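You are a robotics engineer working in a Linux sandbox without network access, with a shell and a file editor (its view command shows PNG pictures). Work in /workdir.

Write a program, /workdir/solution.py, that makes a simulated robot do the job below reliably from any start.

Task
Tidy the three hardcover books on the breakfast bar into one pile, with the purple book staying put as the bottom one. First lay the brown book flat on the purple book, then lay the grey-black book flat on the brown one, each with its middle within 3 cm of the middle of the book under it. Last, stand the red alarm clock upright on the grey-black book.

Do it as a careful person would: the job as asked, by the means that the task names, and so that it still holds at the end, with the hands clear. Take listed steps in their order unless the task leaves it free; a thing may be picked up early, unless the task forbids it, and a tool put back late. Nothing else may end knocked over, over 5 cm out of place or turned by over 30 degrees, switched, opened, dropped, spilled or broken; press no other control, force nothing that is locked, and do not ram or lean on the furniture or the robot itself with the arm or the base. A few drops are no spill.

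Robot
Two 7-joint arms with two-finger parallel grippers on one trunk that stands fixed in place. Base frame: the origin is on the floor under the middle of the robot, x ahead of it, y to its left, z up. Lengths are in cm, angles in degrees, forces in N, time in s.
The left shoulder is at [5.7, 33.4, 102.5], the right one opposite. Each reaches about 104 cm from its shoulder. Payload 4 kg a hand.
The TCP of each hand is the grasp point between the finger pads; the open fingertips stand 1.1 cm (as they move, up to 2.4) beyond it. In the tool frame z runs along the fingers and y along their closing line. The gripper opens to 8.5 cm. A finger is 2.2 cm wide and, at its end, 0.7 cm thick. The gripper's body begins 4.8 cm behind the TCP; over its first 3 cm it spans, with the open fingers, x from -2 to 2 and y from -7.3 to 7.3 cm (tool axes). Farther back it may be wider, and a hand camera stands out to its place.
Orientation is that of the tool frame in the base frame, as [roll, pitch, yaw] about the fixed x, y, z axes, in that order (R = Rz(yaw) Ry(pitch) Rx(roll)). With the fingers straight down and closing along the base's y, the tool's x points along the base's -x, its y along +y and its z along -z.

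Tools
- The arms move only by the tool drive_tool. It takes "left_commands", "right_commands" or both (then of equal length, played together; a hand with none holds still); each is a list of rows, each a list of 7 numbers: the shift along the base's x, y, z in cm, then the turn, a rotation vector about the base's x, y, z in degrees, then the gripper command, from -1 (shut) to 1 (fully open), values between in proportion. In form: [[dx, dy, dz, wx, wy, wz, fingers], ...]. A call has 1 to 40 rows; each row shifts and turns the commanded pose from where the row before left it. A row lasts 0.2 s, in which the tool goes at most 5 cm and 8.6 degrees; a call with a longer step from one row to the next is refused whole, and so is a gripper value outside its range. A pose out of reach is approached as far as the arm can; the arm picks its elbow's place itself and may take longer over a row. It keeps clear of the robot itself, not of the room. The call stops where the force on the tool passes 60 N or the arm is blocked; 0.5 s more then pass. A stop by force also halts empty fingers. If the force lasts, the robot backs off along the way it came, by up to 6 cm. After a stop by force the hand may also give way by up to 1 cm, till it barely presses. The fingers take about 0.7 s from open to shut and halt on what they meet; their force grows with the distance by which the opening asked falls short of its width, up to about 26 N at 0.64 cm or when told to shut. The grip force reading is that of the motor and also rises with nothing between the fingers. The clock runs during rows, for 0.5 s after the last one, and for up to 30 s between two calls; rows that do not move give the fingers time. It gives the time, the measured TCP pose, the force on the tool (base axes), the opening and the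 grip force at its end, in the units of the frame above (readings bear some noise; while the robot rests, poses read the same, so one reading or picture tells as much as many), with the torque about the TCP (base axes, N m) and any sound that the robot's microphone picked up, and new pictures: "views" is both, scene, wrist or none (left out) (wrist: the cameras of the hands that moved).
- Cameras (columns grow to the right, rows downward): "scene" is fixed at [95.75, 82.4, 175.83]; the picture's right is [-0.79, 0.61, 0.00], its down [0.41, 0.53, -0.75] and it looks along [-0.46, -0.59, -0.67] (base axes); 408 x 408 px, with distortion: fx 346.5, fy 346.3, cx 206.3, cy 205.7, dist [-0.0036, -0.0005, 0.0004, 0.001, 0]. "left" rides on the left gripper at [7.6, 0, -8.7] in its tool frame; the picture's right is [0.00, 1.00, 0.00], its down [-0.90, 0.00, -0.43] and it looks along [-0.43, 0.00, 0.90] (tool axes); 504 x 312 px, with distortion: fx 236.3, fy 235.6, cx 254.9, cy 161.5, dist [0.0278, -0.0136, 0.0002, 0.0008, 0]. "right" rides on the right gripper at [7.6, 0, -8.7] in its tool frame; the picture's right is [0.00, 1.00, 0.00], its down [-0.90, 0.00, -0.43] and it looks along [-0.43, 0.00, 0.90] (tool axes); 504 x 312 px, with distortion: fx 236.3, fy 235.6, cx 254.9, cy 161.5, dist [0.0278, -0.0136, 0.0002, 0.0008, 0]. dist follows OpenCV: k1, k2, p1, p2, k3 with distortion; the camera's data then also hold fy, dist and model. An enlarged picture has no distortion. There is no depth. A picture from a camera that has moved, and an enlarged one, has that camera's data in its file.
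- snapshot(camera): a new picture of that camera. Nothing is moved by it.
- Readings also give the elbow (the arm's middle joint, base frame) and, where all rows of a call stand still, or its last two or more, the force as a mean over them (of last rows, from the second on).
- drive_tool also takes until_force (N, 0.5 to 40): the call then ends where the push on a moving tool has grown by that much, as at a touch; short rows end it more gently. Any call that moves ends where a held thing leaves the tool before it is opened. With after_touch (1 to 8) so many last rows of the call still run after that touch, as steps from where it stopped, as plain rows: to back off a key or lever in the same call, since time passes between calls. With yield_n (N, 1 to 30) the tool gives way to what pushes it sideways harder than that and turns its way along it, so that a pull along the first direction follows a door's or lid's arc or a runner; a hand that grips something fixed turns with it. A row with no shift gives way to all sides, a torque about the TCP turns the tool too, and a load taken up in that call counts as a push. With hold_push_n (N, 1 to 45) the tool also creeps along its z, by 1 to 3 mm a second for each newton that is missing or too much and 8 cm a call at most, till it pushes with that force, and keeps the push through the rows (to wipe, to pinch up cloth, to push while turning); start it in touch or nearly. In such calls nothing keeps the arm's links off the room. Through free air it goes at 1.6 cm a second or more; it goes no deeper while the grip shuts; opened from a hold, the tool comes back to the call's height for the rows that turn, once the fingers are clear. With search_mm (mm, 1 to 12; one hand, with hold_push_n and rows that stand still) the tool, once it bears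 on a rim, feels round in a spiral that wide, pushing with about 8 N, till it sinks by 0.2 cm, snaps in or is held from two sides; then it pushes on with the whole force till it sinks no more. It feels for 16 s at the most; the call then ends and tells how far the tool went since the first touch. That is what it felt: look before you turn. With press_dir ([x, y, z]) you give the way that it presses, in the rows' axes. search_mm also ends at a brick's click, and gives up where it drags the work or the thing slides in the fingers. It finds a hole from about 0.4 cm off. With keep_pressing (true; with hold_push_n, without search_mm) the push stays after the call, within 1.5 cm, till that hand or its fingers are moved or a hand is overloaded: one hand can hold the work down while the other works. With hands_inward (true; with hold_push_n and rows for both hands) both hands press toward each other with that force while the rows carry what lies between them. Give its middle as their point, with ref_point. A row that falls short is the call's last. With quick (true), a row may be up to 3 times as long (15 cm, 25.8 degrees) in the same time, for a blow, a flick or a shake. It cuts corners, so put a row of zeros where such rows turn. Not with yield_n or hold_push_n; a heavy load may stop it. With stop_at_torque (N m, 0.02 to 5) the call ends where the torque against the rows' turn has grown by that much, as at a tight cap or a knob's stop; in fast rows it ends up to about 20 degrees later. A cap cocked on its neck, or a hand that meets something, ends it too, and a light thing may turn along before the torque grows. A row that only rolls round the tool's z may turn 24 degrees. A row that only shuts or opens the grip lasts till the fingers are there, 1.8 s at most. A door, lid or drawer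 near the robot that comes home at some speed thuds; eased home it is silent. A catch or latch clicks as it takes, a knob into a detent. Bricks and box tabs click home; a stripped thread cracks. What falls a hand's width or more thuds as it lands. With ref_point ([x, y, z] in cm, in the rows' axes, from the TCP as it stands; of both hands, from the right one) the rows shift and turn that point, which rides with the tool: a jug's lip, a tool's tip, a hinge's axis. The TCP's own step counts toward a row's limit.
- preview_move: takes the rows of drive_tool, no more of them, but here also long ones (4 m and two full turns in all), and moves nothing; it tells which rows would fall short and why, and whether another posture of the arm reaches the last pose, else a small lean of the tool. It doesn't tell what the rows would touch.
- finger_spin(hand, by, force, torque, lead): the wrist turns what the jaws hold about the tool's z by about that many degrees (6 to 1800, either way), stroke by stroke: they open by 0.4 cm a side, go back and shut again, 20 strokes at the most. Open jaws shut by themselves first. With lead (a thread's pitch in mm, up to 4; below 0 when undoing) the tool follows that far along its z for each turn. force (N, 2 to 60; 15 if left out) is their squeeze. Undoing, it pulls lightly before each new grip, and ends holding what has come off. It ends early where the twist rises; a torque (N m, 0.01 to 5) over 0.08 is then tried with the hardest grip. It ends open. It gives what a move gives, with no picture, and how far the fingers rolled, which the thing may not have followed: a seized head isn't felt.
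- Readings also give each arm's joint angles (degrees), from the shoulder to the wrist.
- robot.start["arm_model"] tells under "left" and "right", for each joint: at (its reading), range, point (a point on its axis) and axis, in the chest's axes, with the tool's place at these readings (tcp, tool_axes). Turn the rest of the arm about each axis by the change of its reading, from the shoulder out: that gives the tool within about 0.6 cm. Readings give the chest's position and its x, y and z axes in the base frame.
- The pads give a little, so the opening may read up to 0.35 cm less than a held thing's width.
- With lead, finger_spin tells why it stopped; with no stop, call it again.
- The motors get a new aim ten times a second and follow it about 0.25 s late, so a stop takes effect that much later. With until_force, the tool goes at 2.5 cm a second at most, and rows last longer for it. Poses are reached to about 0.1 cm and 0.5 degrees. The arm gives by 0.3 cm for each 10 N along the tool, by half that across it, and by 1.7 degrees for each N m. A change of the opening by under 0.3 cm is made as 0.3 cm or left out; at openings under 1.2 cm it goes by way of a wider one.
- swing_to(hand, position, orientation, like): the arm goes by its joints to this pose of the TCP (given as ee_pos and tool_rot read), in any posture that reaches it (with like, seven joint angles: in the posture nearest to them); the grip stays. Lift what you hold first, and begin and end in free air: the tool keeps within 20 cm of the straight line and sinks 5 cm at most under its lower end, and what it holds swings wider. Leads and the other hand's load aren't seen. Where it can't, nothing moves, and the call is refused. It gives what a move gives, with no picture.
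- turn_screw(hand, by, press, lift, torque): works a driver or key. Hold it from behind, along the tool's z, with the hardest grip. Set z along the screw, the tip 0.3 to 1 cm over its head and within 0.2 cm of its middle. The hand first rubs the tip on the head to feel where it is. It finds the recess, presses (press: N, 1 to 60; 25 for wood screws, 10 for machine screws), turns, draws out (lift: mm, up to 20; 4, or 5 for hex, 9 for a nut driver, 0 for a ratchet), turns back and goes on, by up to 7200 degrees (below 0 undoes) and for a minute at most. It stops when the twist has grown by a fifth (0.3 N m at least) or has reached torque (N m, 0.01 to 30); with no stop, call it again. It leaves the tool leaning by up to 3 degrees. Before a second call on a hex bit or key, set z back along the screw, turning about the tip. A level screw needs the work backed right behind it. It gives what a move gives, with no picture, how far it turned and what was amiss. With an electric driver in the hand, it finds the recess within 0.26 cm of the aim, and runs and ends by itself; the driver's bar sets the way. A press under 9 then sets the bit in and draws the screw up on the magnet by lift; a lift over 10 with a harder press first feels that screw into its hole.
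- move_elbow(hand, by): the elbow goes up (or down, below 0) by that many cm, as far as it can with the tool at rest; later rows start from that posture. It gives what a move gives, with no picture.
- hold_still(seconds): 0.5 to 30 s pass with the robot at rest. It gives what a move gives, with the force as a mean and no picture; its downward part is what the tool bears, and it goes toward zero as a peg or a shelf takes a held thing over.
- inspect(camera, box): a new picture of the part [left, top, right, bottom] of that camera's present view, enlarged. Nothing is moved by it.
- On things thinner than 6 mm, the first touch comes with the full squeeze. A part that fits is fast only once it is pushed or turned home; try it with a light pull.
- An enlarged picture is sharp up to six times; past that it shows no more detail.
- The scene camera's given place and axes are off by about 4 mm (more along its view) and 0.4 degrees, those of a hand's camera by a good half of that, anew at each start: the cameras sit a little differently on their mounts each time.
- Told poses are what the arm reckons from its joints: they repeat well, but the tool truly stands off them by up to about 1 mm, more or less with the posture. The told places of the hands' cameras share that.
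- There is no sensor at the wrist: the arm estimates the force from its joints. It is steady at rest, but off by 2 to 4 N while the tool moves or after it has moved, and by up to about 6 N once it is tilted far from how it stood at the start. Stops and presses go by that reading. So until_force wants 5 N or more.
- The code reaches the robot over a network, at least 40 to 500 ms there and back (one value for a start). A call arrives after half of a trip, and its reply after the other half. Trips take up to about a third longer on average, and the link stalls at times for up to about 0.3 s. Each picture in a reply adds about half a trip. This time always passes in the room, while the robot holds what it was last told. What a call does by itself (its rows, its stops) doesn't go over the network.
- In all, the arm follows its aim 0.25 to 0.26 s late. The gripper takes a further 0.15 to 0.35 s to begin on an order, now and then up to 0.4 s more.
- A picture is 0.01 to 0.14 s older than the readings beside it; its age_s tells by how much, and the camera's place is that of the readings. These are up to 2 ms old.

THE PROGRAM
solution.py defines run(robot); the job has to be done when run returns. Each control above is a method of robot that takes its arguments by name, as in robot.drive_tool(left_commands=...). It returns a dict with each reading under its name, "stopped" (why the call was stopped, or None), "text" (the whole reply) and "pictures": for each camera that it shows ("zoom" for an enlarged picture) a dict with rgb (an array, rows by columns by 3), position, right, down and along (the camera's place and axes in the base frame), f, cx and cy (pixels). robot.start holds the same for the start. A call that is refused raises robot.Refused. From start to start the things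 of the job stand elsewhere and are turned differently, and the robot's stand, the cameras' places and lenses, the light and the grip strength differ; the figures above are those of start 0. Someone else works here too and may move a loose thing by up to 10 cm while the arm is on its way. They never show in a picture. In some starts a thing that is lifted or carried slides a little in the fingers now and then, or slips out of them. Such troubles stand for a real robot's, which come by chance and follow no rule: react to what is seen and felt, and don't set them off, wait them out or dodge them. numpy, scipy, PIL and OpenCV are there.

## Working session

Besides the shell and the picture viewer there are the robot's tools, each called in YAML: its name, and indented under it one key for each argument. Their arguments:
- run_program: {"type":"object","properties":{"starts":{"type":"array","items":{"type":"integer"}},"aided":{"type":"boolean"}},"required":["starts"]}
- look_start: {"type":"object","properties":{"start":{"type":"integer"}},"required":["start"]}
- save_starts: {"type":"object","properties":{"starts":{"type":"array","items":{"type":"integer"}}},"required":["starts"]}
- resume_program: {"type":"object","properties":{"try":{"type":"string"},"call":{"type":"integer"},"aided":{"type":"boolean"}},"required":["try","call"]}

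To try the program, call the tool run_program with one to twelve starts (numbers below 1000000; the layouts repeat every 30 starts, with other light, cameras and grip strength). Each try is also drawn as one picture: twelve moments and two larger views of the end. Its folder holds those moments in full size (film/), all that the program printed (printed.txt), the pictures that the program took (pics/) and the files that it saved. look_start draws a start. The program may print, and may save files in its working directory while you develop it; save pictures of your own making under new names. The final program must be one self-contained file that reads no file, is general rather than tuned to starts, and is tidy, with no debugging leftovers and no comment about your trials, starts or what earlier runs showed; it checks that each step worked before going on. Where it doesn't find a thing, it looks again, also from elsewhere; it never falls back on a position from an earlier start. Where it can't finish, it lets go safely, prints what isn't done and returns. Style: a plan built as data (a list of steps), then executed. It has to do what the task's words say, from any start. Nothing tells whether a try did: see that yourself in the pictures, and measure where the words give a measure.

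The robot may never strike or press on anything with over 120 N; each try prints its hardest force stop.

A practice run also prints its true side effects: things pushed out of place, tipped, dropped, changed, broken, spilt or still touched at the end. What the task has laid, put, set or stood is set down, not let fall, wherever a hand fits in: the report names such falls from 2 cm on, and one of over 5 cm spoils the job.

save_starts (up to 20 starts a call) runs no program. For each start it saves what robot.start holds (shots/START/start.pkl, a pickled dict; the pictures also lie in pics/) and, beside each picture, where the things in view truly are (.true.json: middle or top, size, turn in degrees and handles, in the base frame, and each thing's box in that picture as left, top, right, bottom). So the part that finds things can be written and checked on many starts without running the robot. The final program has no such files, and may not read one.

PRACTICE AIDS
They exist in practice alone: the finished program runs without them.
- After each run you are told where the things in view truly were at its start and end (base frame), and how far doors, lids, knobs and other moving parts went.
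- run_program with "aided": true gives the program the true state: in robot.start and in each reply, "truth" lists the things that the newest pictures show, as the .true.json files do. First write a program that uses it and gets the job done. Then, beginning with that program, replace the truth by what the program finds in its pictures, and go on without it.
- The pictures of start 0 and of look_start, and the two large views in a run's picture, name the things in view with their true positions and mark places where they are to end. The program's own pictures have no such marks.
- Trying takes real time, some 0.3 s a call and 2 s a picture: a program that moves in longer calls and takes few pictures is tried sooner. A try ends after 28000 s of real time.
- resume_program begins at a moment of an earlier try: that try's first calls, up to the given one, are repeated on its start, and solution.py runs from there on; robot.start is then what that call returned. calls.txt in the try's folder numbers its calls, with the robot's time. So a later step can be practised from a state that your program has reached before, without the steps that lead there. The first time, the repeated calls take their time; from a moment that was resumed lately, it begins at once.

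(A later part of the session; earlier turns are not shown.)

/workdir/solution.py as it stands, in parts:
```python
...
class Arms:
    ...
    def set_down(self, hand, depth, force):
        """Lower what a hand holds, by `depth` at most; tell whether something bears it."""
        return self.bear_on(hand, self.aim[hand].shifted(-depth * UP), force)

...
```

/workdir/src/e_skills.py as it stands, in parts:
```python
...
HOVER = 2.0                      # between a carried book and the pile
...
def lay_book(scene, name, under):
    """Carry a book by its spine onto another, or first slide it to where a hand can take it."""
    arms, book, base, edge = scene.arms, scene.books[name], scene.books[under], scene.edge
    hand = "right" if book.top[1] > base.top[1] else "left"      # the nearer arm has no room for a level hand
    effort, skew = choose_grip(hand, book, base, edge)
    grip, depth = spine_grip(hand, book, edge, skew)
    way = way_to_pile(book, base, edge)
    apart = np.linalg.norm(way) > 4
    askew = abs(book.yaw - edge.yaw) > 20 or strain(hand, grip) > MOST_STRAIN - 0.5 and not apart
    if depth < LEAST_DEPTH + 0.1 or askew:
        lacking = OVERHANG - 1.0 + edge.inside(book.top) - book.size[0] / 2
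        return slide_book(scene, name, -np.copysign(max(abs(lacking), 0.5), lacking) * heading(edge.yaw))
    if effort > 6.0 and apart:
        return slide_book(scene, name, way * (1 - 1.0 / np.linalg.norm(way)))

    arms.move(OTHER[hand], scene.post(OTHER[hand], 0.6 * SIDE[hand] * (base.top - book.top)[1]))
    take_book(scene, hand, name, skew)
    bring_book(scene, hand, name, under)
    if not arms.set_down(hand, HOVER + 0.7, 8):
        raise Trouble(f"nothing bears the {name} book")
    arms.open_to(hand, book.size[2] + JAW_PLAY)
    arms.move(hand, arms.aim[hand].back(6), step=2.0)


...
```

```bash
cd /workdir && cat src/b_vision.py src/d_scene.py
```

```text
# ---------------------------------------------------------------- seeing

CELL = 0.4                       # grain of the plan views
CAMERA_ERROR = 0.4               # by how much a hand's camera may misplace what lies on the bar
BLUR = 0.13                      # by how much a cover's colour spreads past its border


def white_balance(picture):
    """The gains that take a camera's colour cast out, from the open hand's own black linkage in its picture."""
    black = np.median(picture["rgb"][265:305, np.r_[75:125, 385:435]], (0, 1)) + 1.0
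    return ((black.mean() / black) ** 0.75).astype(np.float32)


class View:
    """A hand's picture with its camera; `free` marks what the fingers, this far apart, leave in sight."""

    def __init__(self, picture, gap, gains):
        self.rgb = picture["rgb"] * gains
        self.position = np.array(picture["position"], float)
        self.axes = np.array([picture["right"], picture["down"], picture["along"]], float)
        self.focal = np.array([picture["f"], picture.get("fy", picture["f"])], float)
        self.centre = np.array([picture["cx"], picture["cy"]], float)
        self.dist = picture.get("dist", np.zeros(5))
        rows, cols = np.indices(self.rgb.shape[:2])
        outward = np.abs(cols - self.centre[0]) / self.focal[0] - 0.033 * gap
        down = (rows - self.centre[1]) / self.focal[1]
        fingers = (outward > 0) & (down > 0.04 + 0.008 * gap) & (down > 0.6 * outward - 0.05)
        self.free = (~fingers).astype(np.uint8)

    def project(self, points):
        local = (np.asarray(points, float) - self.position) @ self.axes.T
        depth = np.maximum(local[..., 2], 1e-3)
        x, y = np.clip(local[..., 0] / depth, -1.6, 1.6), np.clip(local[..., 1] / depth, -1.6, 1.6)
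        k1, k2, p1, p2, k3 = self.dist
        r2 = x * x + y * y
        radial = 1 + r2 * (k1 + r2 * (k2 + r2 * k3))
        bent = [x * radial + 2 * p1 * x * y + p2 * (r2 + 2 * x * x),
                y * radial + 2 * p2 * x * y + p1 * (r2 + 2 * y * y)]
        return np.stack(bent, -1) * self.focal + self.centre

    def frames(self, point, margin=12):
        """Whether a point lies well within the picture."""
        pixel = self.project(point)
        return bool((pixel > margin).all() and (pixel < np.subtract(self.rgb.shape[1::-1], margin)).all())

    def sample(self, points, hidden_by=()):
        """The colours at a level grid of points, and which of them can be seen past these boxes."""
        free, level = self.free.copy(), points[..., 2].min()
        for corners in hidden_by:
            if corners[:, 2].max() > level:
                standing_out = self.project(np.maximum(corners, [-np.inf, -np.inf, level]))
                cv2.fillConvexPoly(free, cv2.convexHull(standing_out.round().astype(np.int32)), 0)
        pixels = self.project(points).astype(np.float32)
        return (cv2.remap(self.rgb, pixels, None, cv2.INTER_LINEAR),
                cv2.remap(free, pixels, None, cv2.INTER_NEAREST) > 0)


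def plan_grid(middle, reach, yaw=0.0, cell=CELL):
    """A level grid of points round `middle`; its rows advance along `yaw`."""
    along, across = (np.arange(-n, n + 1) * cell for n in np.round(np.divide(reach, cell)))
    return middle + along[:, None, None] * heading(yaw) + across[None, :, None] * heading(yaw + 90)


def hue_saturation(rgb):
    hsv = cv2.cvtColor(np.clip(rgb / 255, 0, 1).astype(np.float32), cv2.COLOR_RGB2HSV)
    return wrap(hsv[..., 0]), hsv[..., 1], hsv[..., 2]


def roughness(rgb):
    """Mottling in a plan view: high on the granite, low on a cover or the floor."""
    grey = cv2.GaussianBlur(rgb.mean(-1), (0, 0), 0.6)
    detail = np.abs(grey - cv2.medianBlur(grey, 5))
    return cv2.blur(detail / (grey + 15), (3, 3))


def cover_colour(name, rgb):
    hue, saturation, value = hue_saturation(rgb)
    if name == "purple":
        return (hue > -115) & (hue < -50) & (saturation > 0.22) & (value > 0.15)
    if name == "brown":
        return (hue > 11) & (hue < 38) & (saturation > 0.38) & (value > 0.15)
    return saturation < 0.18


def cover_evidence(name, rgb):
    """Where a plan view looks like this book's cover."""
    return cover_colour(name, rgb) & (roughness(rgb) < {"purple": np.inf, "brown": 0.03, "grey-black": 0.016}[name])


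def search_book(views, guess, reach, turn, hidden_by=(), edge=None):
    """The outline near `guess` that best holds the cover's colour, and the shares of it so coloured and in sight."""
    width, length, _ = guess.size
    inner = (int(round(length / CELL)) | 1, int(round(width / CELL)) | 1)
    outer = (inner[0] + 12, inner[1] + 12)
    best = (-np.inf, guess, 0.0, 0.0)
    for swing in np.arange(-turn, turn + 1, 5):
        span = reach @ np.abs(level_axes(guess.yaw + swing)[:2, :2]) + (width / 2 + 3, length / 2 + 3)
        grid = plan_grid(guess.top, span, guess.yaw + swing)
        on_bar = edge.inside(grid) > -1 if edge else np.ones(grid.shape[:2], bool)
        samples = [view.sample(grid, hidden_by) for view in views]
        seen = np.any([seen for _, seen in samples], 0) & on_bar
        cover = np.any([cover_evidence(guess.name, rgb) & seen for rgb, seen in samples], 0) & on_bar
        held, visible, around = (cv2.boxFilter(image.astype(np.float32), -1, box, normalize=False) / np.prod(inner)
                                 for image, box in ((cover, inner), (seen, inner), (cover, outer)))
        offset = grid - guess.top
        score = 2 * held - 0.8 * visible - (around - held)
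        score = score - 0.002 * np.linalg.norm(offset, axis=-1) - 0.0005 * abs(swing)
        score[(np.abs(offset[..., :2]) > np.add(reach, CELL)).any(-1) | ~on_bar] = -np.inf
        cell = np.unravel_index(score.argmax(), score.shape)
        if score[cell] > best[0]:
            best = (score[cell], replace(guess, top=grid[cell], yaw=guess.yaw + swing), held[cell], visible[cell])
    return best[1:]


def cover_border(view, book, hidden_by=()):
    """Points where the cover ends at its fore-edge and its two ends: rays, and which side they belong to."""
    half = book.size / 2
    outward = np.arange(-1.7, 1.7, 0.05)
    rays, sides = [], []
    for axis, sign in ((0, 1), (1, 1), (1, -1)):
        along = np.arange(-half[1 - axis] + (0.8 if axis == 0 else 2.0), half[1 - axis] - 0.7, 0.6)
        local = np.zeros((len(along), len(outward), 3))
        local[..., axis] = sign * (half[axis] + outward)
        local[..., 1 - axis] = along[:, None]
        points = book.at(local)
        rgb, seen = view.sample(points, hidden_by)
        own = rgb[:, :12].mean(1, keepdims=True)
        change = np.linalg.norm(rgb - own, axis=-1) / (np.linalg.norm(own, axis=-1) + 40)
        slope = np.gradient(cv2.GaussianBlur(change, (7, 1), 0), axis=1)
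        plain = cover_colour(book.name, own)[:, 0] & (change[:, :12].max(1) < 0.08)
        for k in np.flatnonzero(plain & (change.max(1) > 0.2)):
            first = np.argmax(change[k] > 0.16)
            if first > 12 and seen[k, :first + 6].all():
                rays.append(points[k, first - 3 + slope[k, first - 3:first + 6].argmax()] - view.position)
                sides.append((axis, sign))
    return np.reshape(rays, (-1, 3)), np.reshape(sides, (-1, 2)).astype(int)


def fit_book(views, book, hidden_by=()):
    """Draw the outline onto the cover's border; also count the points that bear out the fore-edge and each end."""
    leeway = np.r_[3.0, 3.0, 8.0, np.full(2 * len(views), CAMERA_ERROR)]      # x, y, yaw, and each view's own x and y

    def posed(change, error=(0, 0)):
        return replace(book, top=book.top + np.r_[change[:2] + error, 0], yaw=book.yaw + change[2])

    def as_seen(change):
        return [posed(change, error) for error in change[3:].reshape(-1, 2)]

    def misses(change):
        found = []
        for view, trial, (rays, sides) in zip(views, as_seen(change), borders):
            origin, rays = (view.position - trial.top) @ trial.axes, rays @ trial.axes
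            hits = origin - rays * origin[2] / rays[:, 2:]
            found.append(hits[np.arange(len(hits)), sides[:, 0]] * sides[:, 1] - trial.size[sides[:, 0]] / 2 - BLUR)
        return np.concatenate(found)

    change = np.zeros(len(leeway))
    for _ in range(3):
        borders = [cover_border(view, trial, hidden_by) for view, trial in zip(views, as_seen(change))]
        change = least_squares(lambda change: np.r_[0.1 * change / leeway, misses(change)], change,
                               loss="soft_l1", f_scale=0.1, x_scale=leeway).x
    borne_out = np.concatenate([sides for _, sides in borders])[np.abs(misses(change)) < 0.3]
    return posed(change), [int((borne_out == side).all(1).sum()) for side in ((0, 1), (1, 1), (1, -1))]


def find_edge(views, near, books):
    """The line near this point where the light, smooth floor gives way to the dark granite, or None."""
    found = []
    for view in views:
        grid = plan_grid(np.array([near[0], view.position[1], BAR_TOP - 2]), (16, 42))
        rgb, seen = view.sample(grid, [book.corners(0.6) for book in books])
        light = np.log(cv2.blur(rgb.mean(-1), (5, 1)) + 10)
        stone = cv2.blur(np.minimum(roughness(rgb), 0.04), (5, 5))
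        rows = np.arange(8, len(grid) - 8)
        nearer, farther = (np.median([light[rows + sign * k] for k in range(1, 6)], 0) for sign in (-1, 1))
        likely = (nearer - farther > 0.3) & (stone[rows + 5] > 0.025) & (stone[rows - 7] < 0.025)
        likely &= np.all([seen[rows + k] for k in range(-5, 6)], 0)
        likely &= np.ptp([light[rows - k] for k in range(2, 8)], axis=0) < 0.2      # no glint on the rim
        fall = np.where(likely, light[rows - 1] - light[rows + 1], 0)
        for column in np.flatnonzero(fall.max(0) > 0.2)[::2]:
            row = rows[fall[:, column].argmax()]
            level = np.exp(light[row - 3:row + 4, column])
            drops = np.maximum(-np.diff(level), 0) ** 2
            found.append(grid[row, column] + [CELL * drops @ np.arange(-2.5, 3) / drops.sum(), 0, 0])
    if len(found) < 20:
        return None
    x, y = np.array(found)[:, :2].T
    slopes = np.tan(np.radians(np.arange(-20, 20.1, 0.5)))
    offsets = x - slopes[:, None] * y
    agree = np.abs(offsets[:, :, None] - offsets[:, None, :]) < 0.4
    inliers = agree[np.unravel_index(agree.sum(2).argmax(), offsets.shape)]
    if inliers.sum() < 20 or np.ptp(y[inliers]) < 25:
        return None
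    slope, offset = np.polyfit(y[inliers], x[inliers], 1)
    return Edge(np.array([offset, 0.0, BAR_TOP]), -np.degrees(np.arctan(slope)))


def redness(rgb):
    hue, saturation, value = hue_saturation(rgb)
    return (hue > -22) & (hue < 9) & (saturation > 0.45) & (value > 0.13)


def clock_parts():
    """The red case, the dial and the two bells as point clouds round the dial's middle: x along the dial, y back."""
    turn = np.linspace(0, 2 * np.pi, 28, endpoint=False)

    def rings(profile):
        return np.vstack([np.c_[r * np.cos(turn), np.full_like(turn, y), r * np.sin(turn)] for y, r in profile])

    case = rings([(-2.5, 4.55), (-2.0, CLOCK_RADIUS), (1.5, CLOCK_RADIUS), (2.2, 4.4), (2.7, 2.0)])
    dial = rings([(-2.4, 3.9)])
    bell = rings([(5.4, 2.0), (6.1, 1.85), (6.7, 1.0)])[:, [0, 2, 1]] + [0, -0.3, 0]
    return case, dial, [Rotation.from_euler("y", lean, degrees=True).apply(bell) for lean in (-27, 27)]


CLOCK_CASE, CLOCK_DIAL, CLOCK_BELLS = clock_parts()


def clock_match(view, red, middle, axes):
    """Overlap, from 0 to 1, of the red in a view with that of a clock so placed."""
    def outline(points):
        pixels = view.project(middle + points @ axes.T) - corner
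        return cv2.convexHull((pixels * 32 + 8).round().astype(np.int32))

    corner, wanted, free = red
    drawn = np.zeros_like(wanted)
    cv2.fillConvexPoly(drawn, outline(CLOCK_CASE), 1, shift=4)
    towards = (view.position - middle) @ axes
    hidden = [bell for bell in CLOCK_BELLS if bell.mean(0) @ towards > -0.3 * np.linalg.norm(towards) * 6]
    for part in hidden + [CLOCK_DIAL] * int(towards[1] < -2.5):
        cv2.fillConvexPoly(drawn, outline(part), 0, shift=4)
    drawn &= free
    return np.count_nonzero(drawn & wanted) / max(np.count_nonzero(drawn | wanted), 1)


def red_patch(view, middle):
    """The red round a point in a view, at twice the picture's grain: its corner, the red, and what isn't covered."""
    centre = view.project(middle)
    radius = 11 * view.focal[0] / np.linalg.norm(middle - view.position)
    corner = centre - radius
    steps = np.arange(0, 2 * radius, 0.5, dtype=np.float32) - 0.25
    pixels = (np.stack(np.meshgrid(steps, steps), -1) + corner).astype(np.float32)
    free = cv2.remap(view.free, pixels, None, cv2.INTER_NEAREST)
    red = redness(cv2.remap(view.rgb, pixels, None, cv2.INTER_LINEAR)).astype(np.uint8) & free
    solid = cv2.morphologyEx(red, cv2.MORPH_OPEN, np.ones((3, 3)))
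    _, labels = cv2.connectedComponents(cv2.dilate(solid, np.ones((len(steps) // 18 | 1,) * 2)))      # bridges glints
    areas = np.bincount(labels[solid > 0], minlength=1)
    return corner, red & np.isin(labels, np.flatnonzero(areas > 0.35 * areas.max())), free


def spot_red(view, near, reach):
    """The middle of the largest red thing near a point, at that point's height, or None."""
    grid = plan_grid(near, reach)
    rgb, seen = view.sample(grid)
    red = (redness(rgb) & seen).astype(np.float32)
    area = cv2.boxFilter(red, -1, (27, 27), normalize=False) * CELL ** 2
    cell = np.unravel_index(area.argmax(), area.shape)
    if area[cell] < 15:
        return None
    return grid[(red > 0) & (np.linalg.norm(grid - grid[cell], axis=-1) < 7)].mean(0)


def fit_clock(views, foot):
    """The clock near `foot`, standing or lying, that best explains the red in these views."""
    patches = [red_patch(view, foot + CLOCK_MIDDLE * UP) for view in views]

    def fit(tilt, height, turns):
        def mismatch(pose):
            middle = foot + [pose[0], pose[1], height]
            axes = Rotation.from_euler("xz", [tilt, pose[2] * 15], degrees=True).as_matrix()
            return 1 - np.mean([clock_match(view, red, middle, axes) for view, red in zip(views, patches)])

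        def descend(start, step, calls):
            options = {"initial_simplex": np.vstack([start, start + step * np.eye(3)]), "maxfev": calls}
            return minimize(mismatch, start, method="Nelder-Mead", options=options)

        rough = sorted((descend(np.array([0.0, 0.0, turn / 15]), 1.0, 30) for turn in turns), key=lambda r: r.fun)
        best = min((descend(result.x, 0.4, 70) for result in rough[:3]), key=lambda r: r.fun)
        return Clock(foot + [best.x[0], best.x[1], 0], wrap(best.x[2] * 15), 1 - best.fun, tilt == 0)

    standing = fit(0, CLOCK_MIDDLE, range(0, 360, 30))
    if standing.match > 0.7:
        return standing
    lying = max((fit(tilt, 2.6, range(0, 360, 120)) for tilt in (-90, 90)), key=lambda clock: clock.match)
    return lying if lying.match > standing.match + 0.1 else standing


# ---------------------------------------------------------------- keeping track

PILE = ("purple", "brown", "grey-black")
BAR_AREA = (np.array([72.0, 0.0, BAR_TOP]), (26, 52))     # middle and reach of a search of the whole bar
BOOK_BAND = 24.0                 # how far from the bar's edge a hand can still get at a book
LOOKOUT_HEIGHT = 124.0


def lookout(x, y, dip=60.0):
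    """The pose from which a hand's camera looks down on the bar's front at this place."""
    return Pose(np.array([x - 3.0, y, LOOKOUT_HEIGHT]), pointing(0, dip))


def over(point, book, margin=0.0):
    """Whether a point lies above a book's cover."""
    return bool((np.abs((point - book.top) @ book.axes)[:2] < book.size[:2] / 2 - margin).all())


def track_book(views, guess, reach=(14, 14), turn=30, hidden_by=(), edge=None):
    """The book as these views show it, at a guess or near it, or None."""
    found, held, visible = search_book(views, guess, reach, turn, hidden_by, edge)
    starts = [guess, found] if held > max(0.1, 0.5 * visible) else [guess]
    book, support = max((fit_book(views, start, hidden_by) for start in starts), key=lambda fit: sum(fit[1]))
    return book if support[0] >= 10 and max(support[1:]) >= 6 else None


class Scene:
    """Where the things were last seen."""

    def __init__(self, arms):
        self.arms = arms
        self.books = {}
        self.edge = None
        self.clock = None

    def post(self, hand, aside=20.0):
        """A hand's lookout beside the pile."""
        pile = self.books["purple"].top
        front = pile[0] - self.edge.inside(pile) if self.edge else pile[0] - 5
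        return lookout(front, pile[1] + SIDE[hand] * aside)

    def side_post(self, hand):
        """A lookout that leaves the pile to the other hand and leans to keep it in sight."""
        post = self.post(hand, 30.0)
        return Pose(post.point, Rotation.from_euler("x", -20 * SIDE[hand], degrees=True).as_matrix() @ post.axes)

    def views_from(self, poses):
        self.arms.take_posts(poses)
        return [self.arms.view(hand) for hand in poses]

    def first_look(self):
        """Find the purple book, and from there the bar's edge."""
        middle, reach = BAR_AREA
        guess = Book("purple", middle + BOOK_SIZE["purple"][2] * UP)
        for x, aside in ((57, 22), (50, 28), (66, 18)):
            posts = {hand: lookout(x, SIDE[hand] * aside, 52) for hand in SIDE}
            for hand, post in posts.items():
                self.arms.face_forward(hand, post)
            purple = track_book(self.views_from(posts), guess, reach)
            if purple:
                self.books["purple"] = purple
                break
        else:
            raise Trouble("the purple book is not to be seen")
        for aside, nearer in ((20, 0), (26, 6), (16, -4)):
            views = self.views_from({hand: self.post(hand, aside).shifted([-nearer, 0, 0]) for hand in SIDE})
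            self.edge = find_edge(views, purple.top - [12, 0, 0], [purple])
            if self.edge:
                return
        raise Trouble("the bar's edge is not to be seen")

    def level_under(self, name, point):
        """The height of what lies under a point, of the bar and the books that come before this one."""
        before = PILE[:PILE.index(name)] if name in PILE else PILE
        return max([BAR_TOP] + [self.books[other].top[2] for other in before
                                if other in self.books and over(point, self.books[other])])

    def covers(self, name):
        """The outlines of the things that may hide this book."""
        shapes = [self.books[other].corners(0.3) for other in PILE[PILE.index(name) + 1:] if other in self.books]
        return shapes + ([self.clock.corners()] if self.clock else [])

    def is_covered(self, name):
        return name in self.books and any(over(self.books[other].top, self.books[name])
                                          for other in PILE[PILE.index(name) + 1:] if other in self.books)

    def settled(self, book):
        """A book lowered or raised onto what lies under its middle."""
        return replace(book, top=np.r_[book.top[:2], self.level_under(book.name, book.top) + book.size[2]])

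    def update_book(self, views, name, anywhere=False, behind=()):
        """Find a book again, near its last place or else anywhere; tell whether it is accounted for."""
        hidden_by, last = [*self.covers(name), *behind], name in self.books and self.settled(self.books[name])
        book = last and track_book(views, last, hidden_by=hidden_by, edge=self.edge)
        if self.is_covered(name):
            if not book and anywhere:
                found, held, visible = search_book(views, last, (12, 12), 20, hidden_by)
                _, held_before, visible_before = search_book(views, last, (0, 0), 0, hidden_by)
                book = visible_before - held_before > visible - held + 0.15 and found
            book = book if book and np.linalg.norm(book.top - last.top) > 1.5 else last
        elif anywhere and not book:
            middle = self.edge.point + BOOK_BAND / 2 * heading(self.edge.yaw) + BOOK_SIZE[name][2] * UP
            guess = Book(name, middle, self.edge.yaw)
            book = track_book(views, guess, (BOOK_BAND / 2, BAR_AREA[1][1]), 90, hidden_by, self.edge)
        if book and abs(self.settled(book).top[2] - book.top[2]) > 0.3:
            book = track_book(views, self.settled(book), (7, 7), 10, hidden_by, self.edge)
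        if book:
            self.books[name] = book
        return bool(book)

    def update_clock(self, views, reach=14):
        """Find the clock again; tell whether it was seen."""
        searches = [(self.clock.foot, (reach, reach))] if self.clock else []
        for foot, span in searches + [(BAR_AREA[0] + [10, 0, 0], BAR_AREA[1])]:
            spots = [spot_red(view, foot + CLOCK_MIDDLE * UP, span) for view in views]
            sights = [(view, spot) for view, spot in zip(views, spots) if spot is not None]
            if sights:
                spot = np.mean([spot for _, spot in sights], 0)
                spot[2] = self.level_under("clock", spot)
                clock = fit_clock([view for view, _ in sights], spot)
                if clock.match > 0.35:
                    self.clock = clock
                    return True
        return False

    def survey(self):
        """Take both hands to their lookouts and find everything, from other places too if need be."""
        if self.edge is None:
            self.first_look()
        missing = {"alarm clock", *(name + " book" for name in PILE)}
        for aside, dip in ((20, 60), (30, 45), (17, 70)):
            views = self.views_from({hand: replace(self.post(hand, aside), axes=pointing(0, dip)) for hand in SIDE})
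            if "alarm clock" in missing and self.update_clock(views):
                if any(view.frames(self.clock.foot + CLOCK_MIDDLE * UP) for view in views):
                    missing.remove("alarm clock")
            missing -= {name + " book" for name in reversed(PILE) if self.update_book(views, name, anywhere=True)}
            if not missing:
                return
        raise Trouble("not to be seen: " + ", ".join(sorted(missing)))
```

```bash
cd /workdir && cp -r src dev/src_v050 && python3 - <<'E'
import re
def rep(f,a,b):
    s=open(f).read(); assert s.count(a)==1,(f,a); open(f,'w').write(s.replace(a,b))
rep('src/e_skills.py','arms.set_down(hand, HOVER + 0.7, 8)','arms.set_down(hand, HOVER + 1.2, 8)')
rep('src/b_vision.py','> -0.3 * np.linalg.norm(towards) * 6]','> -1.8 * np.linalg.norm(towards)]')
E
sh dev/build.sh final && awk 'length>120' solution.py | wc -l; grep -n -i -E "truth|debug|trial|start [0-9]|open\(|pickle|imwrite|save" solution.py; python3 -m pyflakes solution.py 2>/dev/null; tail -5 solution.py; cat dev/audit.py | head -60
```

```text
1267 solution.py
0
277:        for view, trial, (rays, sides) in zip(views, as_seen(change), borders):
278:            origin, rays = (view.position - trial.top) @ trial.axes, rays @ trial.axes
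280:            found.append(hits[np.arange(len(hits)), sides[:, 0]] * sides[:, 1] - trial.size[sides[:, 0]] / 2 - BLUR)
285:        borders = [cover_border(view, trial, hidden_by) for view, trial in zip(views, as_seen(change))]
            break
    for step in left_to_do:
        print("Not done:", step.words)
    if not left_to_do:
        print("Done: the books are piled and the clock stands on them.")
import sys,glob,re,numpy as np,collections
for a in sys.argv[1:]:
  for run in sorted(glob.glob('/workdir/runs/'+a)):
    L=open(run+'/log.txt').read().split('\n'); Fm=(0,''); notes=[]; steps=[]
    for l in L:
        m=re.search(r'F=\[(.*?)\]',l)
        if m:
            f=np.linalg.norm([float(x) for x in m[1].split(',')])
            if f>Fm[0]: Fm=(round(f),l.split()[0]+':'+l.split()[2].split('>')[0])
        if 'STOP' in l and 'set_down' not in l: notes.append(l.split()[0]+':'+l.split()[2]+':'+l.split('STOP')[1][:22].strip())
        if 'ease>swing' in l: notes.append(l.split()[0]+':ease')
        if 'REFUSED' in l: notes.append(l[:40])
        m=re.search(r'clock=\[.*?\] yaw\S+ tilt(\d+)',l)
        if m and int(m[1])>7: notes.append(l.split()[0]+':clocktilt'+m[1])
        if l.startswith('## Next'): w=l.split(); steps.append(w[2][0]+w[4][0])
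        if l.startswith('## Trouble'): steps.append('!')
        if re.search(r'(book \S+|clock) False',l): notes.append('unseen '+l.split()[1 if 'book' in l else 0])
    print(run.split('/')[-1],' '.join(steps),Fm,notes)
```

```bash
cd /workdir && sed -i 's/\btrial\b/shown/g' src/b_vision.py && sh dev/build.sh final && awk 'length>120' solution.py | wc -l && grep -n "shown" solution.py && md5sum solution.py
```

```text
1267 solution.py
0
277:        for view, shown, (rays, sides) in zip(views, as_seen(change), borders):
278:            origin, rays = (view.position - shown.top) @ shown.axes, rays @ shown.axes
280:            found.append(hits[np.arange(len(hits)), sides[:, 0]] * sides[:, 1] - shown.size[sides[:, 0]] / 2 - BLUR)
285:        borders = [cover_border(view, shown, hidden_by) for view, shown in zip(views, as_seen(change))]
64f4febcde15baa0de88149193b6e905  solution.py
```

run_program:
  starts: [326,328,305,311,300,317,322,309,314,303,319,324]

```text
start 326: the program ran to its end; ended at 226 s after 135 calls; force stops 0; side effects: none; picture: runs/051_start326/film.png
truly, at the start (base frame, cm): book middle [71.8, 29.5, 93.2], turned -46.0 degrees; book middle [71.5, 2.6, 93.0], turned 0.0 degrees; book middle [71.0, -27.0, 93.1], turned 0.0 degrees; alarm clock middle [90.5, -0.2, 99.1], turned 175.0 degrees
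truly, at the end (base frame, cm): book middle [71.7, 2.2, 96.1], turned 1.0 degrees; book middle [71.5, 2.6, 93.0], turned 2.0 degrees; book middle [71.8, 2.2, 99.4], turned -1.0 degrees; alarm clock middle [72.5, 2.8, 108.6], turned 130.0 degrees
truly, parts that move: kitchen scale tare button slides from 0 (shut) to 2 (open) mm: -0 at the start, -0 to -0 on the way, -0 at the end; kitchen faucet tap lever turns from 0 (shut) to 40 (open) degrees: -0 at the start, -0 to -0 on the way, -0 at the end
Next: lay the brown book on the purple book
Next: centre the brown book on the purple book
Next: lay the grey-black book on the brown book
Next: centre the grey-black book on the brown book
Next: turn the alarm clock's handle toward a hand
Next: stand the alarm clock on the grey-black book
Done: the books are piled and the clock stands on them.

start 328: the program ran to its end; ended at 191 s after 116 calls; force stops 0; side effects: none; picture: runs/051_start328/film.png
truly, at the start (base frame, cm): book middle [61.8, 24.5, 93.2], turned -46.0 degrees; book middle [61.5, -2.4, 93.0], turned 0.0 degrees; book middle [61.0, -32.0, 93.1], turned 0.0 degrees; alarm clock middle [77.0, 2.9, 99.1], turned -179.0 degrees
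truly, at the end (base frame, cm): book middle [61.7, -2.3, 96.1], turned 5.0 degrees; book middle [61.5, -2.4, 93.0], turned 1.0 degrees; book middle [61.6, -2.9, 99.4], turned 5.0 degrees; alarm clock middle [61.0, -3.0, 108.6], turned -161.0 degrees
truly, parts that move: kitchen scale tare button slides from 0 (shut) to 2 (open) mm: -0 at the start, -0 to -0 on the way, -0 at the end
Next: lay the brown book on the purple book
Next: centre the brown book on the purple book
Next: lay the grey-black book on the brown book
Next: centre the grey-black book on the brown book
Next: stand the alarm clock on the grey-black book
Done: the books are piled and the clock stands on them.

start 305: the program ran to its end; ended at 198 s after 118 calls; force stops 0; side effects: none; picture: runs/051_start305/film.png
truly, at the start (base frame, cm): book middle [61.8, 34.5, 93.2], turned -46.0 degrees; book middle [61.5, 7.6, 93.0], turned 0.0 degrees; book middle [61.0, -22.0, 93.1], turned 0.0 degrees; alarm clock middle [75.9, -10.4, 99.1], turned 165.0 degrees
truly, at the end (base frame, cm): book middle [61.5, 7.7, 96.1], turned 4.0 degrees; book middle [61.5, 7.6, 93.0], turned 1.0 degrees; book middle [61.4, 6.9, 99.4], turned 2.0 degrees; alarm clock middle [60.9, 7.7, 108.6], turned 161.0 degrees
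truly, parts that move: kitchen scale tare button slides from 0 (shut) to 2 (open) mm: -0 at the start, -0 to -0 on the way, -0 at the end; kitchen faucet tap lever turns from 0 (shut) to 40 (open) degrees: -0 at the start, -0 to -0 on the way, -0 at the end
Next: lay the brown book on the purple book
Next: centre the brown book on the purple book
Next: lay the grey-black book on the brown book
Next: centre the grey-black book on the brown book
Next: stand the alarm clock on the grey-black book
Done: the books are piled and the clock stands on them.

start 311: the program ran to its end; ended at 230 s after 135 calls; force stops 0; side effects: none; picture: runs/051_start311/film.png
truly, at the start (base frame, cm): book middle [66.8, 24.5, 93.2], turned -46.0 degrees; book middle [66.5, -2.4, 93.0], turned 0.0 degrees; book middle [66.0, -32.0, 93.1], turned 0.0 degrees; alarm clock middle [80.3, -18.5, 99.1], turned -65.0 degrees
truly, at the end (base frame, cm): book middle [66.1, -2.5, 96.1], turned -1.0 degrees; book middle [66.5, -2.4, 93.0], turned 0.0 degrees; book middle [65.9, -2.5, 99.4], turned -2.0 degrees; alarm clock middle [65.7, -2.1, 108.6], turned -63.0 degrees
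truly, parts that move: kitchen scale tare button slides from 0 (shut) to 2 (open) mm: -0 at the start, -0 to -0 on the way, -0 at the end; kitchen faucet tap lever turns from 0 (shut) to 40 (open) degrees: -0 at the start, -0 to -0 on the way, -0 at the end
Next: lay the brown book on the purple book
Next: centre the brown book on the purple book
Next: lay the grey-black book on the brown book
Trouble: the grey-black book has slipped in the fingers
Next: lay the grey-black book on the brown book
Next: centre the grey-black book on the brown book
Next: stand the alarm clock on the grey-black book
Done: the books are piled and the clock stands on them.

start 300: the program ran to its end; ended at 244 s after 121 calls; force stops 0; side effects: none; picture: runs/051_start300/film.png
truly, at the start (base frame, cm): book middle [71.8, 34.5, 93.2], turned -46.0 degrees; book middle [71.5, 7.6, 93.0], turned 0.0 degrees; book middle [71.0, -22.0, 93.1], turned 0.0 degrees; alarm clock middle [87.0, 17.8, 99.1], turned 49.0 degrees
truly, at the end (base frame, cm): book middle [71.7, 7.4, 96.1], turned 0.0 degrees; book middle [71.5, 7.6, 93.0], turned 1.0 degrees; book middle [71.9, 7.6, 99.4], turned 1.0 degrees; alarm clock middle [72.4, 7.2, 108.6], turned 48.0 degrees
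truly, parts that move: kitchen scale tare button slides from 0 (shut) to 2 (open) mm: -0 at the start, -0 to -0 on the way, -0 at the end
Next: lay the brown book on the purple book
Next: centre the brown book on the purple book
Next: lay the grey-black book on the brown book
Next: centre the grey-black book on the brown book
Next: stand the alarm clock on the grey-black book
Done: the books are piled and the clock stands on them.

start 317: the program ran to its end; ended at 192 s after 118 calls; force stops 0; side effects: none; picture: runs/051_start317/film.png
truly, at the start (base frame, cm): book middle [66.8, 24.5, 93.2], turned -46.0 degrees; book middle [66.5, -2.4, 93.0], turned 0.0 degrees; book middle [66.0, -32.0, 93.1], turned 0.0 degrees; alarm clock middle [83.1, -11.2, 99.1], turned 70.0 degrees
truly, at the end (base frame, cm): book middle [66.6, -2.5, 96.1], turned 0.0 degrees; book middle [66.5, -2.4, 93.0], turned 1.0 degrees; book middle [66.5, -2.6, 99.4], turned 0.0 degrees; alarm clock middle [66.9, -2.5, 108.6], turned 67.0 degrees
truly, parts that move: kitchen scale tare button slides from 0 (shut) to 2 (open) mm: -0 at the start, -0 to -0 on the way, -0 at the end; kitchen faucet tap lever turns from 0 (shut) to 40 (open) degrees: -0 at the start, -0 to -0 on the way, -0 at the end; kitchen faucet spout turns from 0 (shut) to 60 (open) degrees: 40 at the start, 40 to 40 on the way, 40 at the end
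Next: lay the brown book on the purple book
Next: centre the brown book on the purple book
Next: lay the grey-black book on the brown book
Next: centre the grey-black book on the brown book
Next: stand the alarm clock on the grey-black book
Done: the books are piled and the clock stands on them.

start 322: the program ran to its end; ended at 195 s after 116 calls; force stops 0; side effects: none; picture: runs/051_start322/film.png
truly, at the start (base frame, cm): book middle [61.8, 29.5, 93.2], turned -46.0 degrees; book middle [61.5, 2.6, 93.0], turned 0.0 degrees; book middle [61.0, -27.0, 93.1], turned 0.0 degrees; alarm clock middle [74.1, 14.2, 99.1], turned -97.0 degrees
truly, at the end (base frame, cm): book middle [61.1, 2.8, 96.1], turned 2.0 degrees; book middle [61.5, 2.6, 93.0], turned 0.0 degrees; book middle [60.8, 2.3, 99.4], turned 3.0 degrees; alarm clock middle [61.0, 2.3, 108.6], turned -99.0 degrees
truly, parts that move: kitchen scale tare button slides from 0 (shut) to 2 (open) mm: -0 at the start, -0 to -0 on the way, -0 at the end
Next: lay the brown book on the purple book
Next: centre the brown book on the purple book
Next: lay the grey-black book on the brown book
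Next: centre the grey-black book on the brown book
Next: stand the alarm clock on the grey-black book
Done: the books are piled and the clock stands on them.

start 309: the program ran to its end; ended at 228 s after 139 calls; force stops 0; side effects: none; picture: runs/051_start309/film.png
truly, at the start (base frame, cm): book middle [71.8, 34.5, 93.2], turned -46.0 degrees; book middle [71.5, 7.6, 93.0], turned 0.0 degrees; book middle [71.0, -22.0, 93.1], turned 0.0 degrees; alarm clock middle [86.3, 1.8, 99.1], turned -31.0 degrees
truly, at the end (base frame, cm): book middle [71.4, 8.0, 96.1], turned -1.0 degrees; book middle [71.5, 7.6, 93.0], turned -2.0 degrees; book middle [71.3, 7.7, 99.4], turned -3.0 degrees; alarm clock middle [71.0, 8.3, 108.6], turned -35.0 degrees
truly, parts that move: kitchen scale tare button slides from 0 (shut) to 2 (open) mm: -0 at the start, -0 to -0 on the way, -0 at the end; kitchen faucet tap lever turns from 0 (shut) to 40 (open) degrees: -0 at the start, -0 to -0 on the way, -0 at the end
Next: lay the brown book on the purple book
Trouble: the spine of the brown book is no longer within reach
Next: lay the brown book on the purple book
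Next: lay the brown book on the purple book
Next: centre the brown book on the purple book
Next: lay the grey-black book on the brown book
Next: centre the grey-black book on the brown book
Next: stand the alarm clock on the grey-black book
Done: the books are piled and the clock stands on them.

start 314: the program ran to its end; ended at 287 s after 144 calls; force stops 0; side effects: none; picture: runs/051_start314/film.png
truly, at the start (base frame, cm): book middle [61.8, 29.5, 93.2], turned -46.0 degrees; book middle [61.5, 2.6, 93.0], turned 0.0 degrees; book middle [61.0, -27.0, 93.1], turned 0.0 degrees; alarm clock middle [77.6, -7.5, 99.1], turned -175.0 degrees
truly, at the end (base frame, cm): book middle [61.5, 2.4, 96.1], turned 5.0 degrees; book middle [61.5, 2.6, 93.0], turned 2.0 degrees; book middle [61.9, 2.2, 99.4], turned 6.0 degrees; alarm clock middle [62.4, 1.9, 108.6], turned -129.0 degrees
truly, parts that move: kitchen scale tare button slides from 0 (shut) to 2 (open) mm: -0 at the start, -0 to -0 on the way, -0 at the end; kitchen faucet tap lever turns from 0 (shut) to 40 (open) degrees: -0 at the start, -0 to -0 on the way, -0 at the end
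Next: lay the brown book on the purple book
Next: lay the brown book on the purple book
Next: centre the brown book on the purple book
Next: lay the grey-black book on the brown book
Next: centre the grey-black book on the brown book
Next: turn the alarm clock's handle toward a hand
Next: stand the alarm clock on the grey-black book
Done: the books are piled and the clock stands on them.

start 303: the program ran to its end; ended at 256 s after 150 calls; force stops 0; side effects: none; picture: runs/051_start303/film.png
truly, at the start (base frame, cm): book middle [66.8, 34.5, 93.2], turned -46.0 degrees; book middle [66.5, 7.6, 93.0], turned 0.0 degrees; book middle [66.0, -22.0, 93.1], turned 0.0 degrees; alarm clock middle [84.2, 12.9, 99.1], turned 61.0 degrees
truly, at the end (base frame, cm): book middle [66.1, 7.5, 96.1], turned 0.0 degrees; book middle [66.5, 7.6, 93.0], turned 0.0 degrees; book middle [65.5, 7.6, 99.4], turned 0.0 degrees; alarm clock middle [64.8, 7.6, 108.6], turned 60.0 degrees
truly, parts that move: kitchen scale tare button slides from 0 (shut) to 2 (open) mm: -0 at the start, -0 to -0 on the way, -0 at the end; kitchen faucet tap lever turns from 0 (shut) to 40 (open) degrees: -0 at the start, -0 to -0 on the way, -0 at the end
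Next: lay the brown book on the purple book
Next: centre the brown book on the purple book
Next: lay the grey-black book on the brown book
Trouble: the spine of the grey-black book is no longer within reach
Next: lay the grey-black book on the brown book
Next: lay the grey-black book on the brown book
Next: lay the grey-black book on the brown book
Next: centre the grey-black book on the brown book
Next: stand the alarm clock on the grey-black book
Done: the books are piled and the clock stands on them.

start 319: the program ran to its end; ended at 231 s after 138 calls; force stops 0; side effects: none; picture: runs/051_start319/film.png
truly, at the start (base frame, cm): book middle [71.8, 34.5, 93.2], turned -46.0 degrees; book middle [71.5, 7.6, 93.0], turned 0.0 degrees; book middle [71.0, -22.0, 93.1], turned 0.0 degrees; alarm clock middle [88.8, -1.6, 99.1], turned 165.0 degrees
truly, at the end (base frame, cm): book middle [71.5, 7.7, 96.1], turned -4.0 degrees; book middle [71.5, 7.6, 93.0], turned -2.0 degrees; book middle [71.9, 7.8, 99.4], turned -6.0 degrees; alarm clock middle [72.2, 8.7, 108.6], turned 132.0 degrees
truly, parts that move: kitchen scale tare button slides from 0 (shut) to 2 (open) mm: -0 at the start, -0 to -0 on the way, -0 at the end; kitchen faucet tap lever turns from 0 (shut) to 40 (open) degrees: -0 at the start, -0 to -0 on the way, -0 at the end
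Next: lay the brown book on the purple book
Next: centre the brown book on the purple book
Next: lay the grey-black book on the brown book
Next: centre the grey-black book on the brown book
Next: turn the alarm clock's handle toward a hand
Next: stand the alarm clock on the grey-black book
Done: the books are piled and the clock stands on them.

start 324: the program ran to its end; ended at 219 s after 133 calls; force stops 0; side effects: none; picture: runs/051_start324/film.png
truly, at the start (base frame, cm): book middle [66.8, 29.5, 93.2], turned -46.0 degrees; book middle [66.5, 2.6, 93.0], turned 0.0 degrees; book middle [66.0, -27.0, 93.1], turned 0.0 degrees; alarm clock middle [81.0, -10.9, 99.1], turned 1.0 degrees
truly, at the end (base frame, cm): book middle [66.3, 2.9, 96.1], turned 0.0 degrees; book middle [66.5, 2.6, 93.0], turned -1.0 degrees; book middle [66.1, 2.6, 99.4], turned 0.0 degrees; alarm clock middle [65.7, 2.7, 108.6], turned 43.0 degrees
truly, parts that move: kitchen scale tare button slides from 0 (shut) to 2 (open) mm: -0 at the start, -0 to -0 on the way, -0 at the end; kitchen faucet tap lever turns from 0 (shut) to 40 (open) degrees: -0 at the start, -0 to -0 on the way, -0 at the end
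Next: lay the brown book on the purple book
Next: centre the brown book on the purple book
Next: lay the grey-black book on the brown book
Next: centre the grey-black book on the brown book
Next: turn the alarm clock's handle toward a hand
Next: stand the alarm clock on the grey-black book
Done: the books are piled and the clock stands on them.
```

View /workdir/runs/051_start326/film.png

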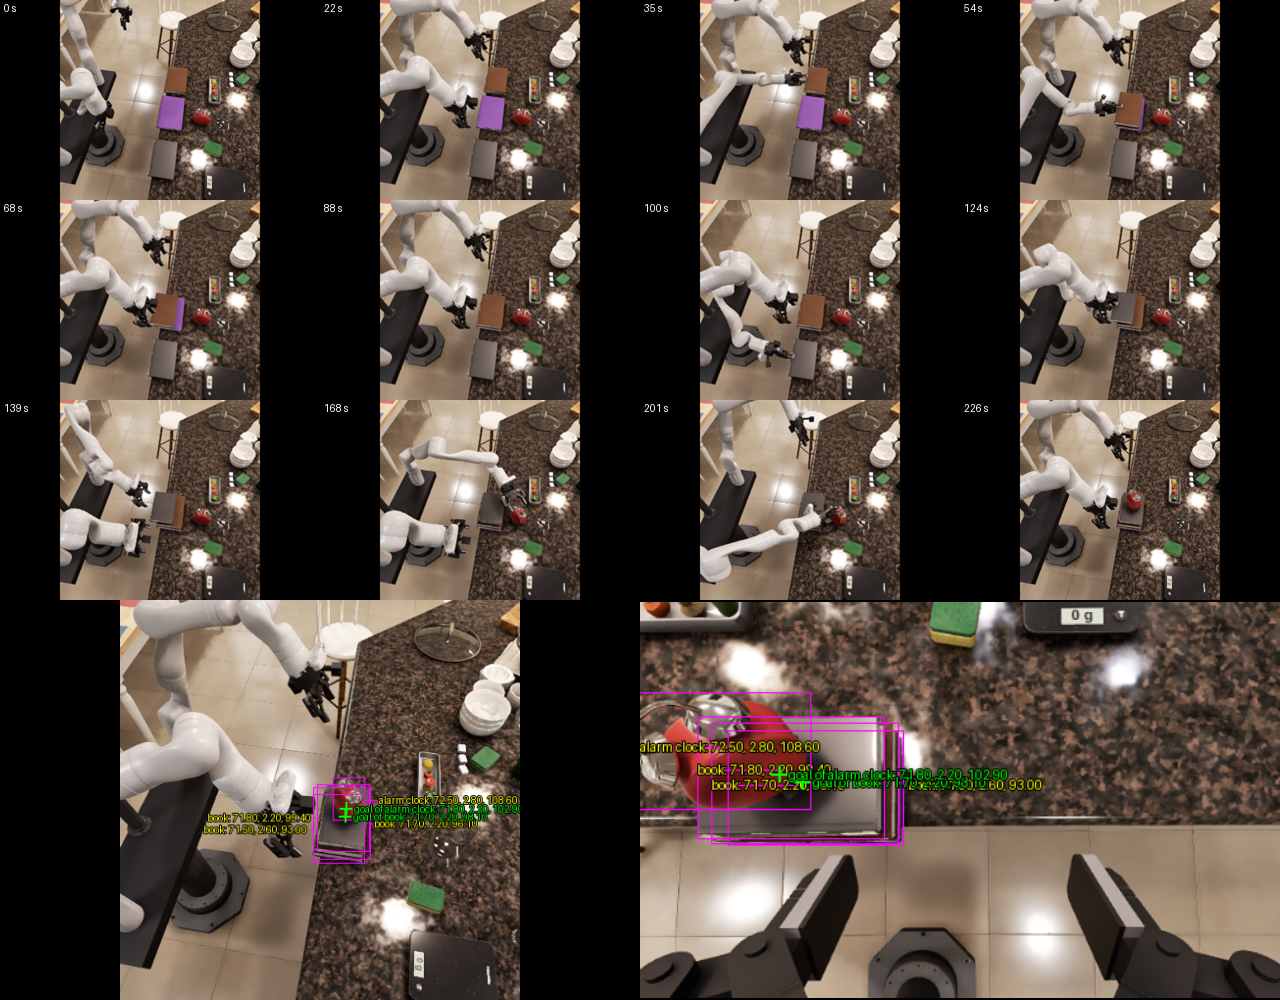

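```bash
cd /workdir && ls runs/051_start326 runs/051_start326/film
```

```text
runs/051_start326:
calls.txt
film
film.png
pics
printed.txt
solution.py

runs/051_start326/film:
00_0s.png
01_22s.png
02_35s.png
03_54s.png
04_68s.png
05_88s.png
06_100s.png
07_124s.png
08_139s.png
09_168s.png
10_201s.png
11_226s.png
```

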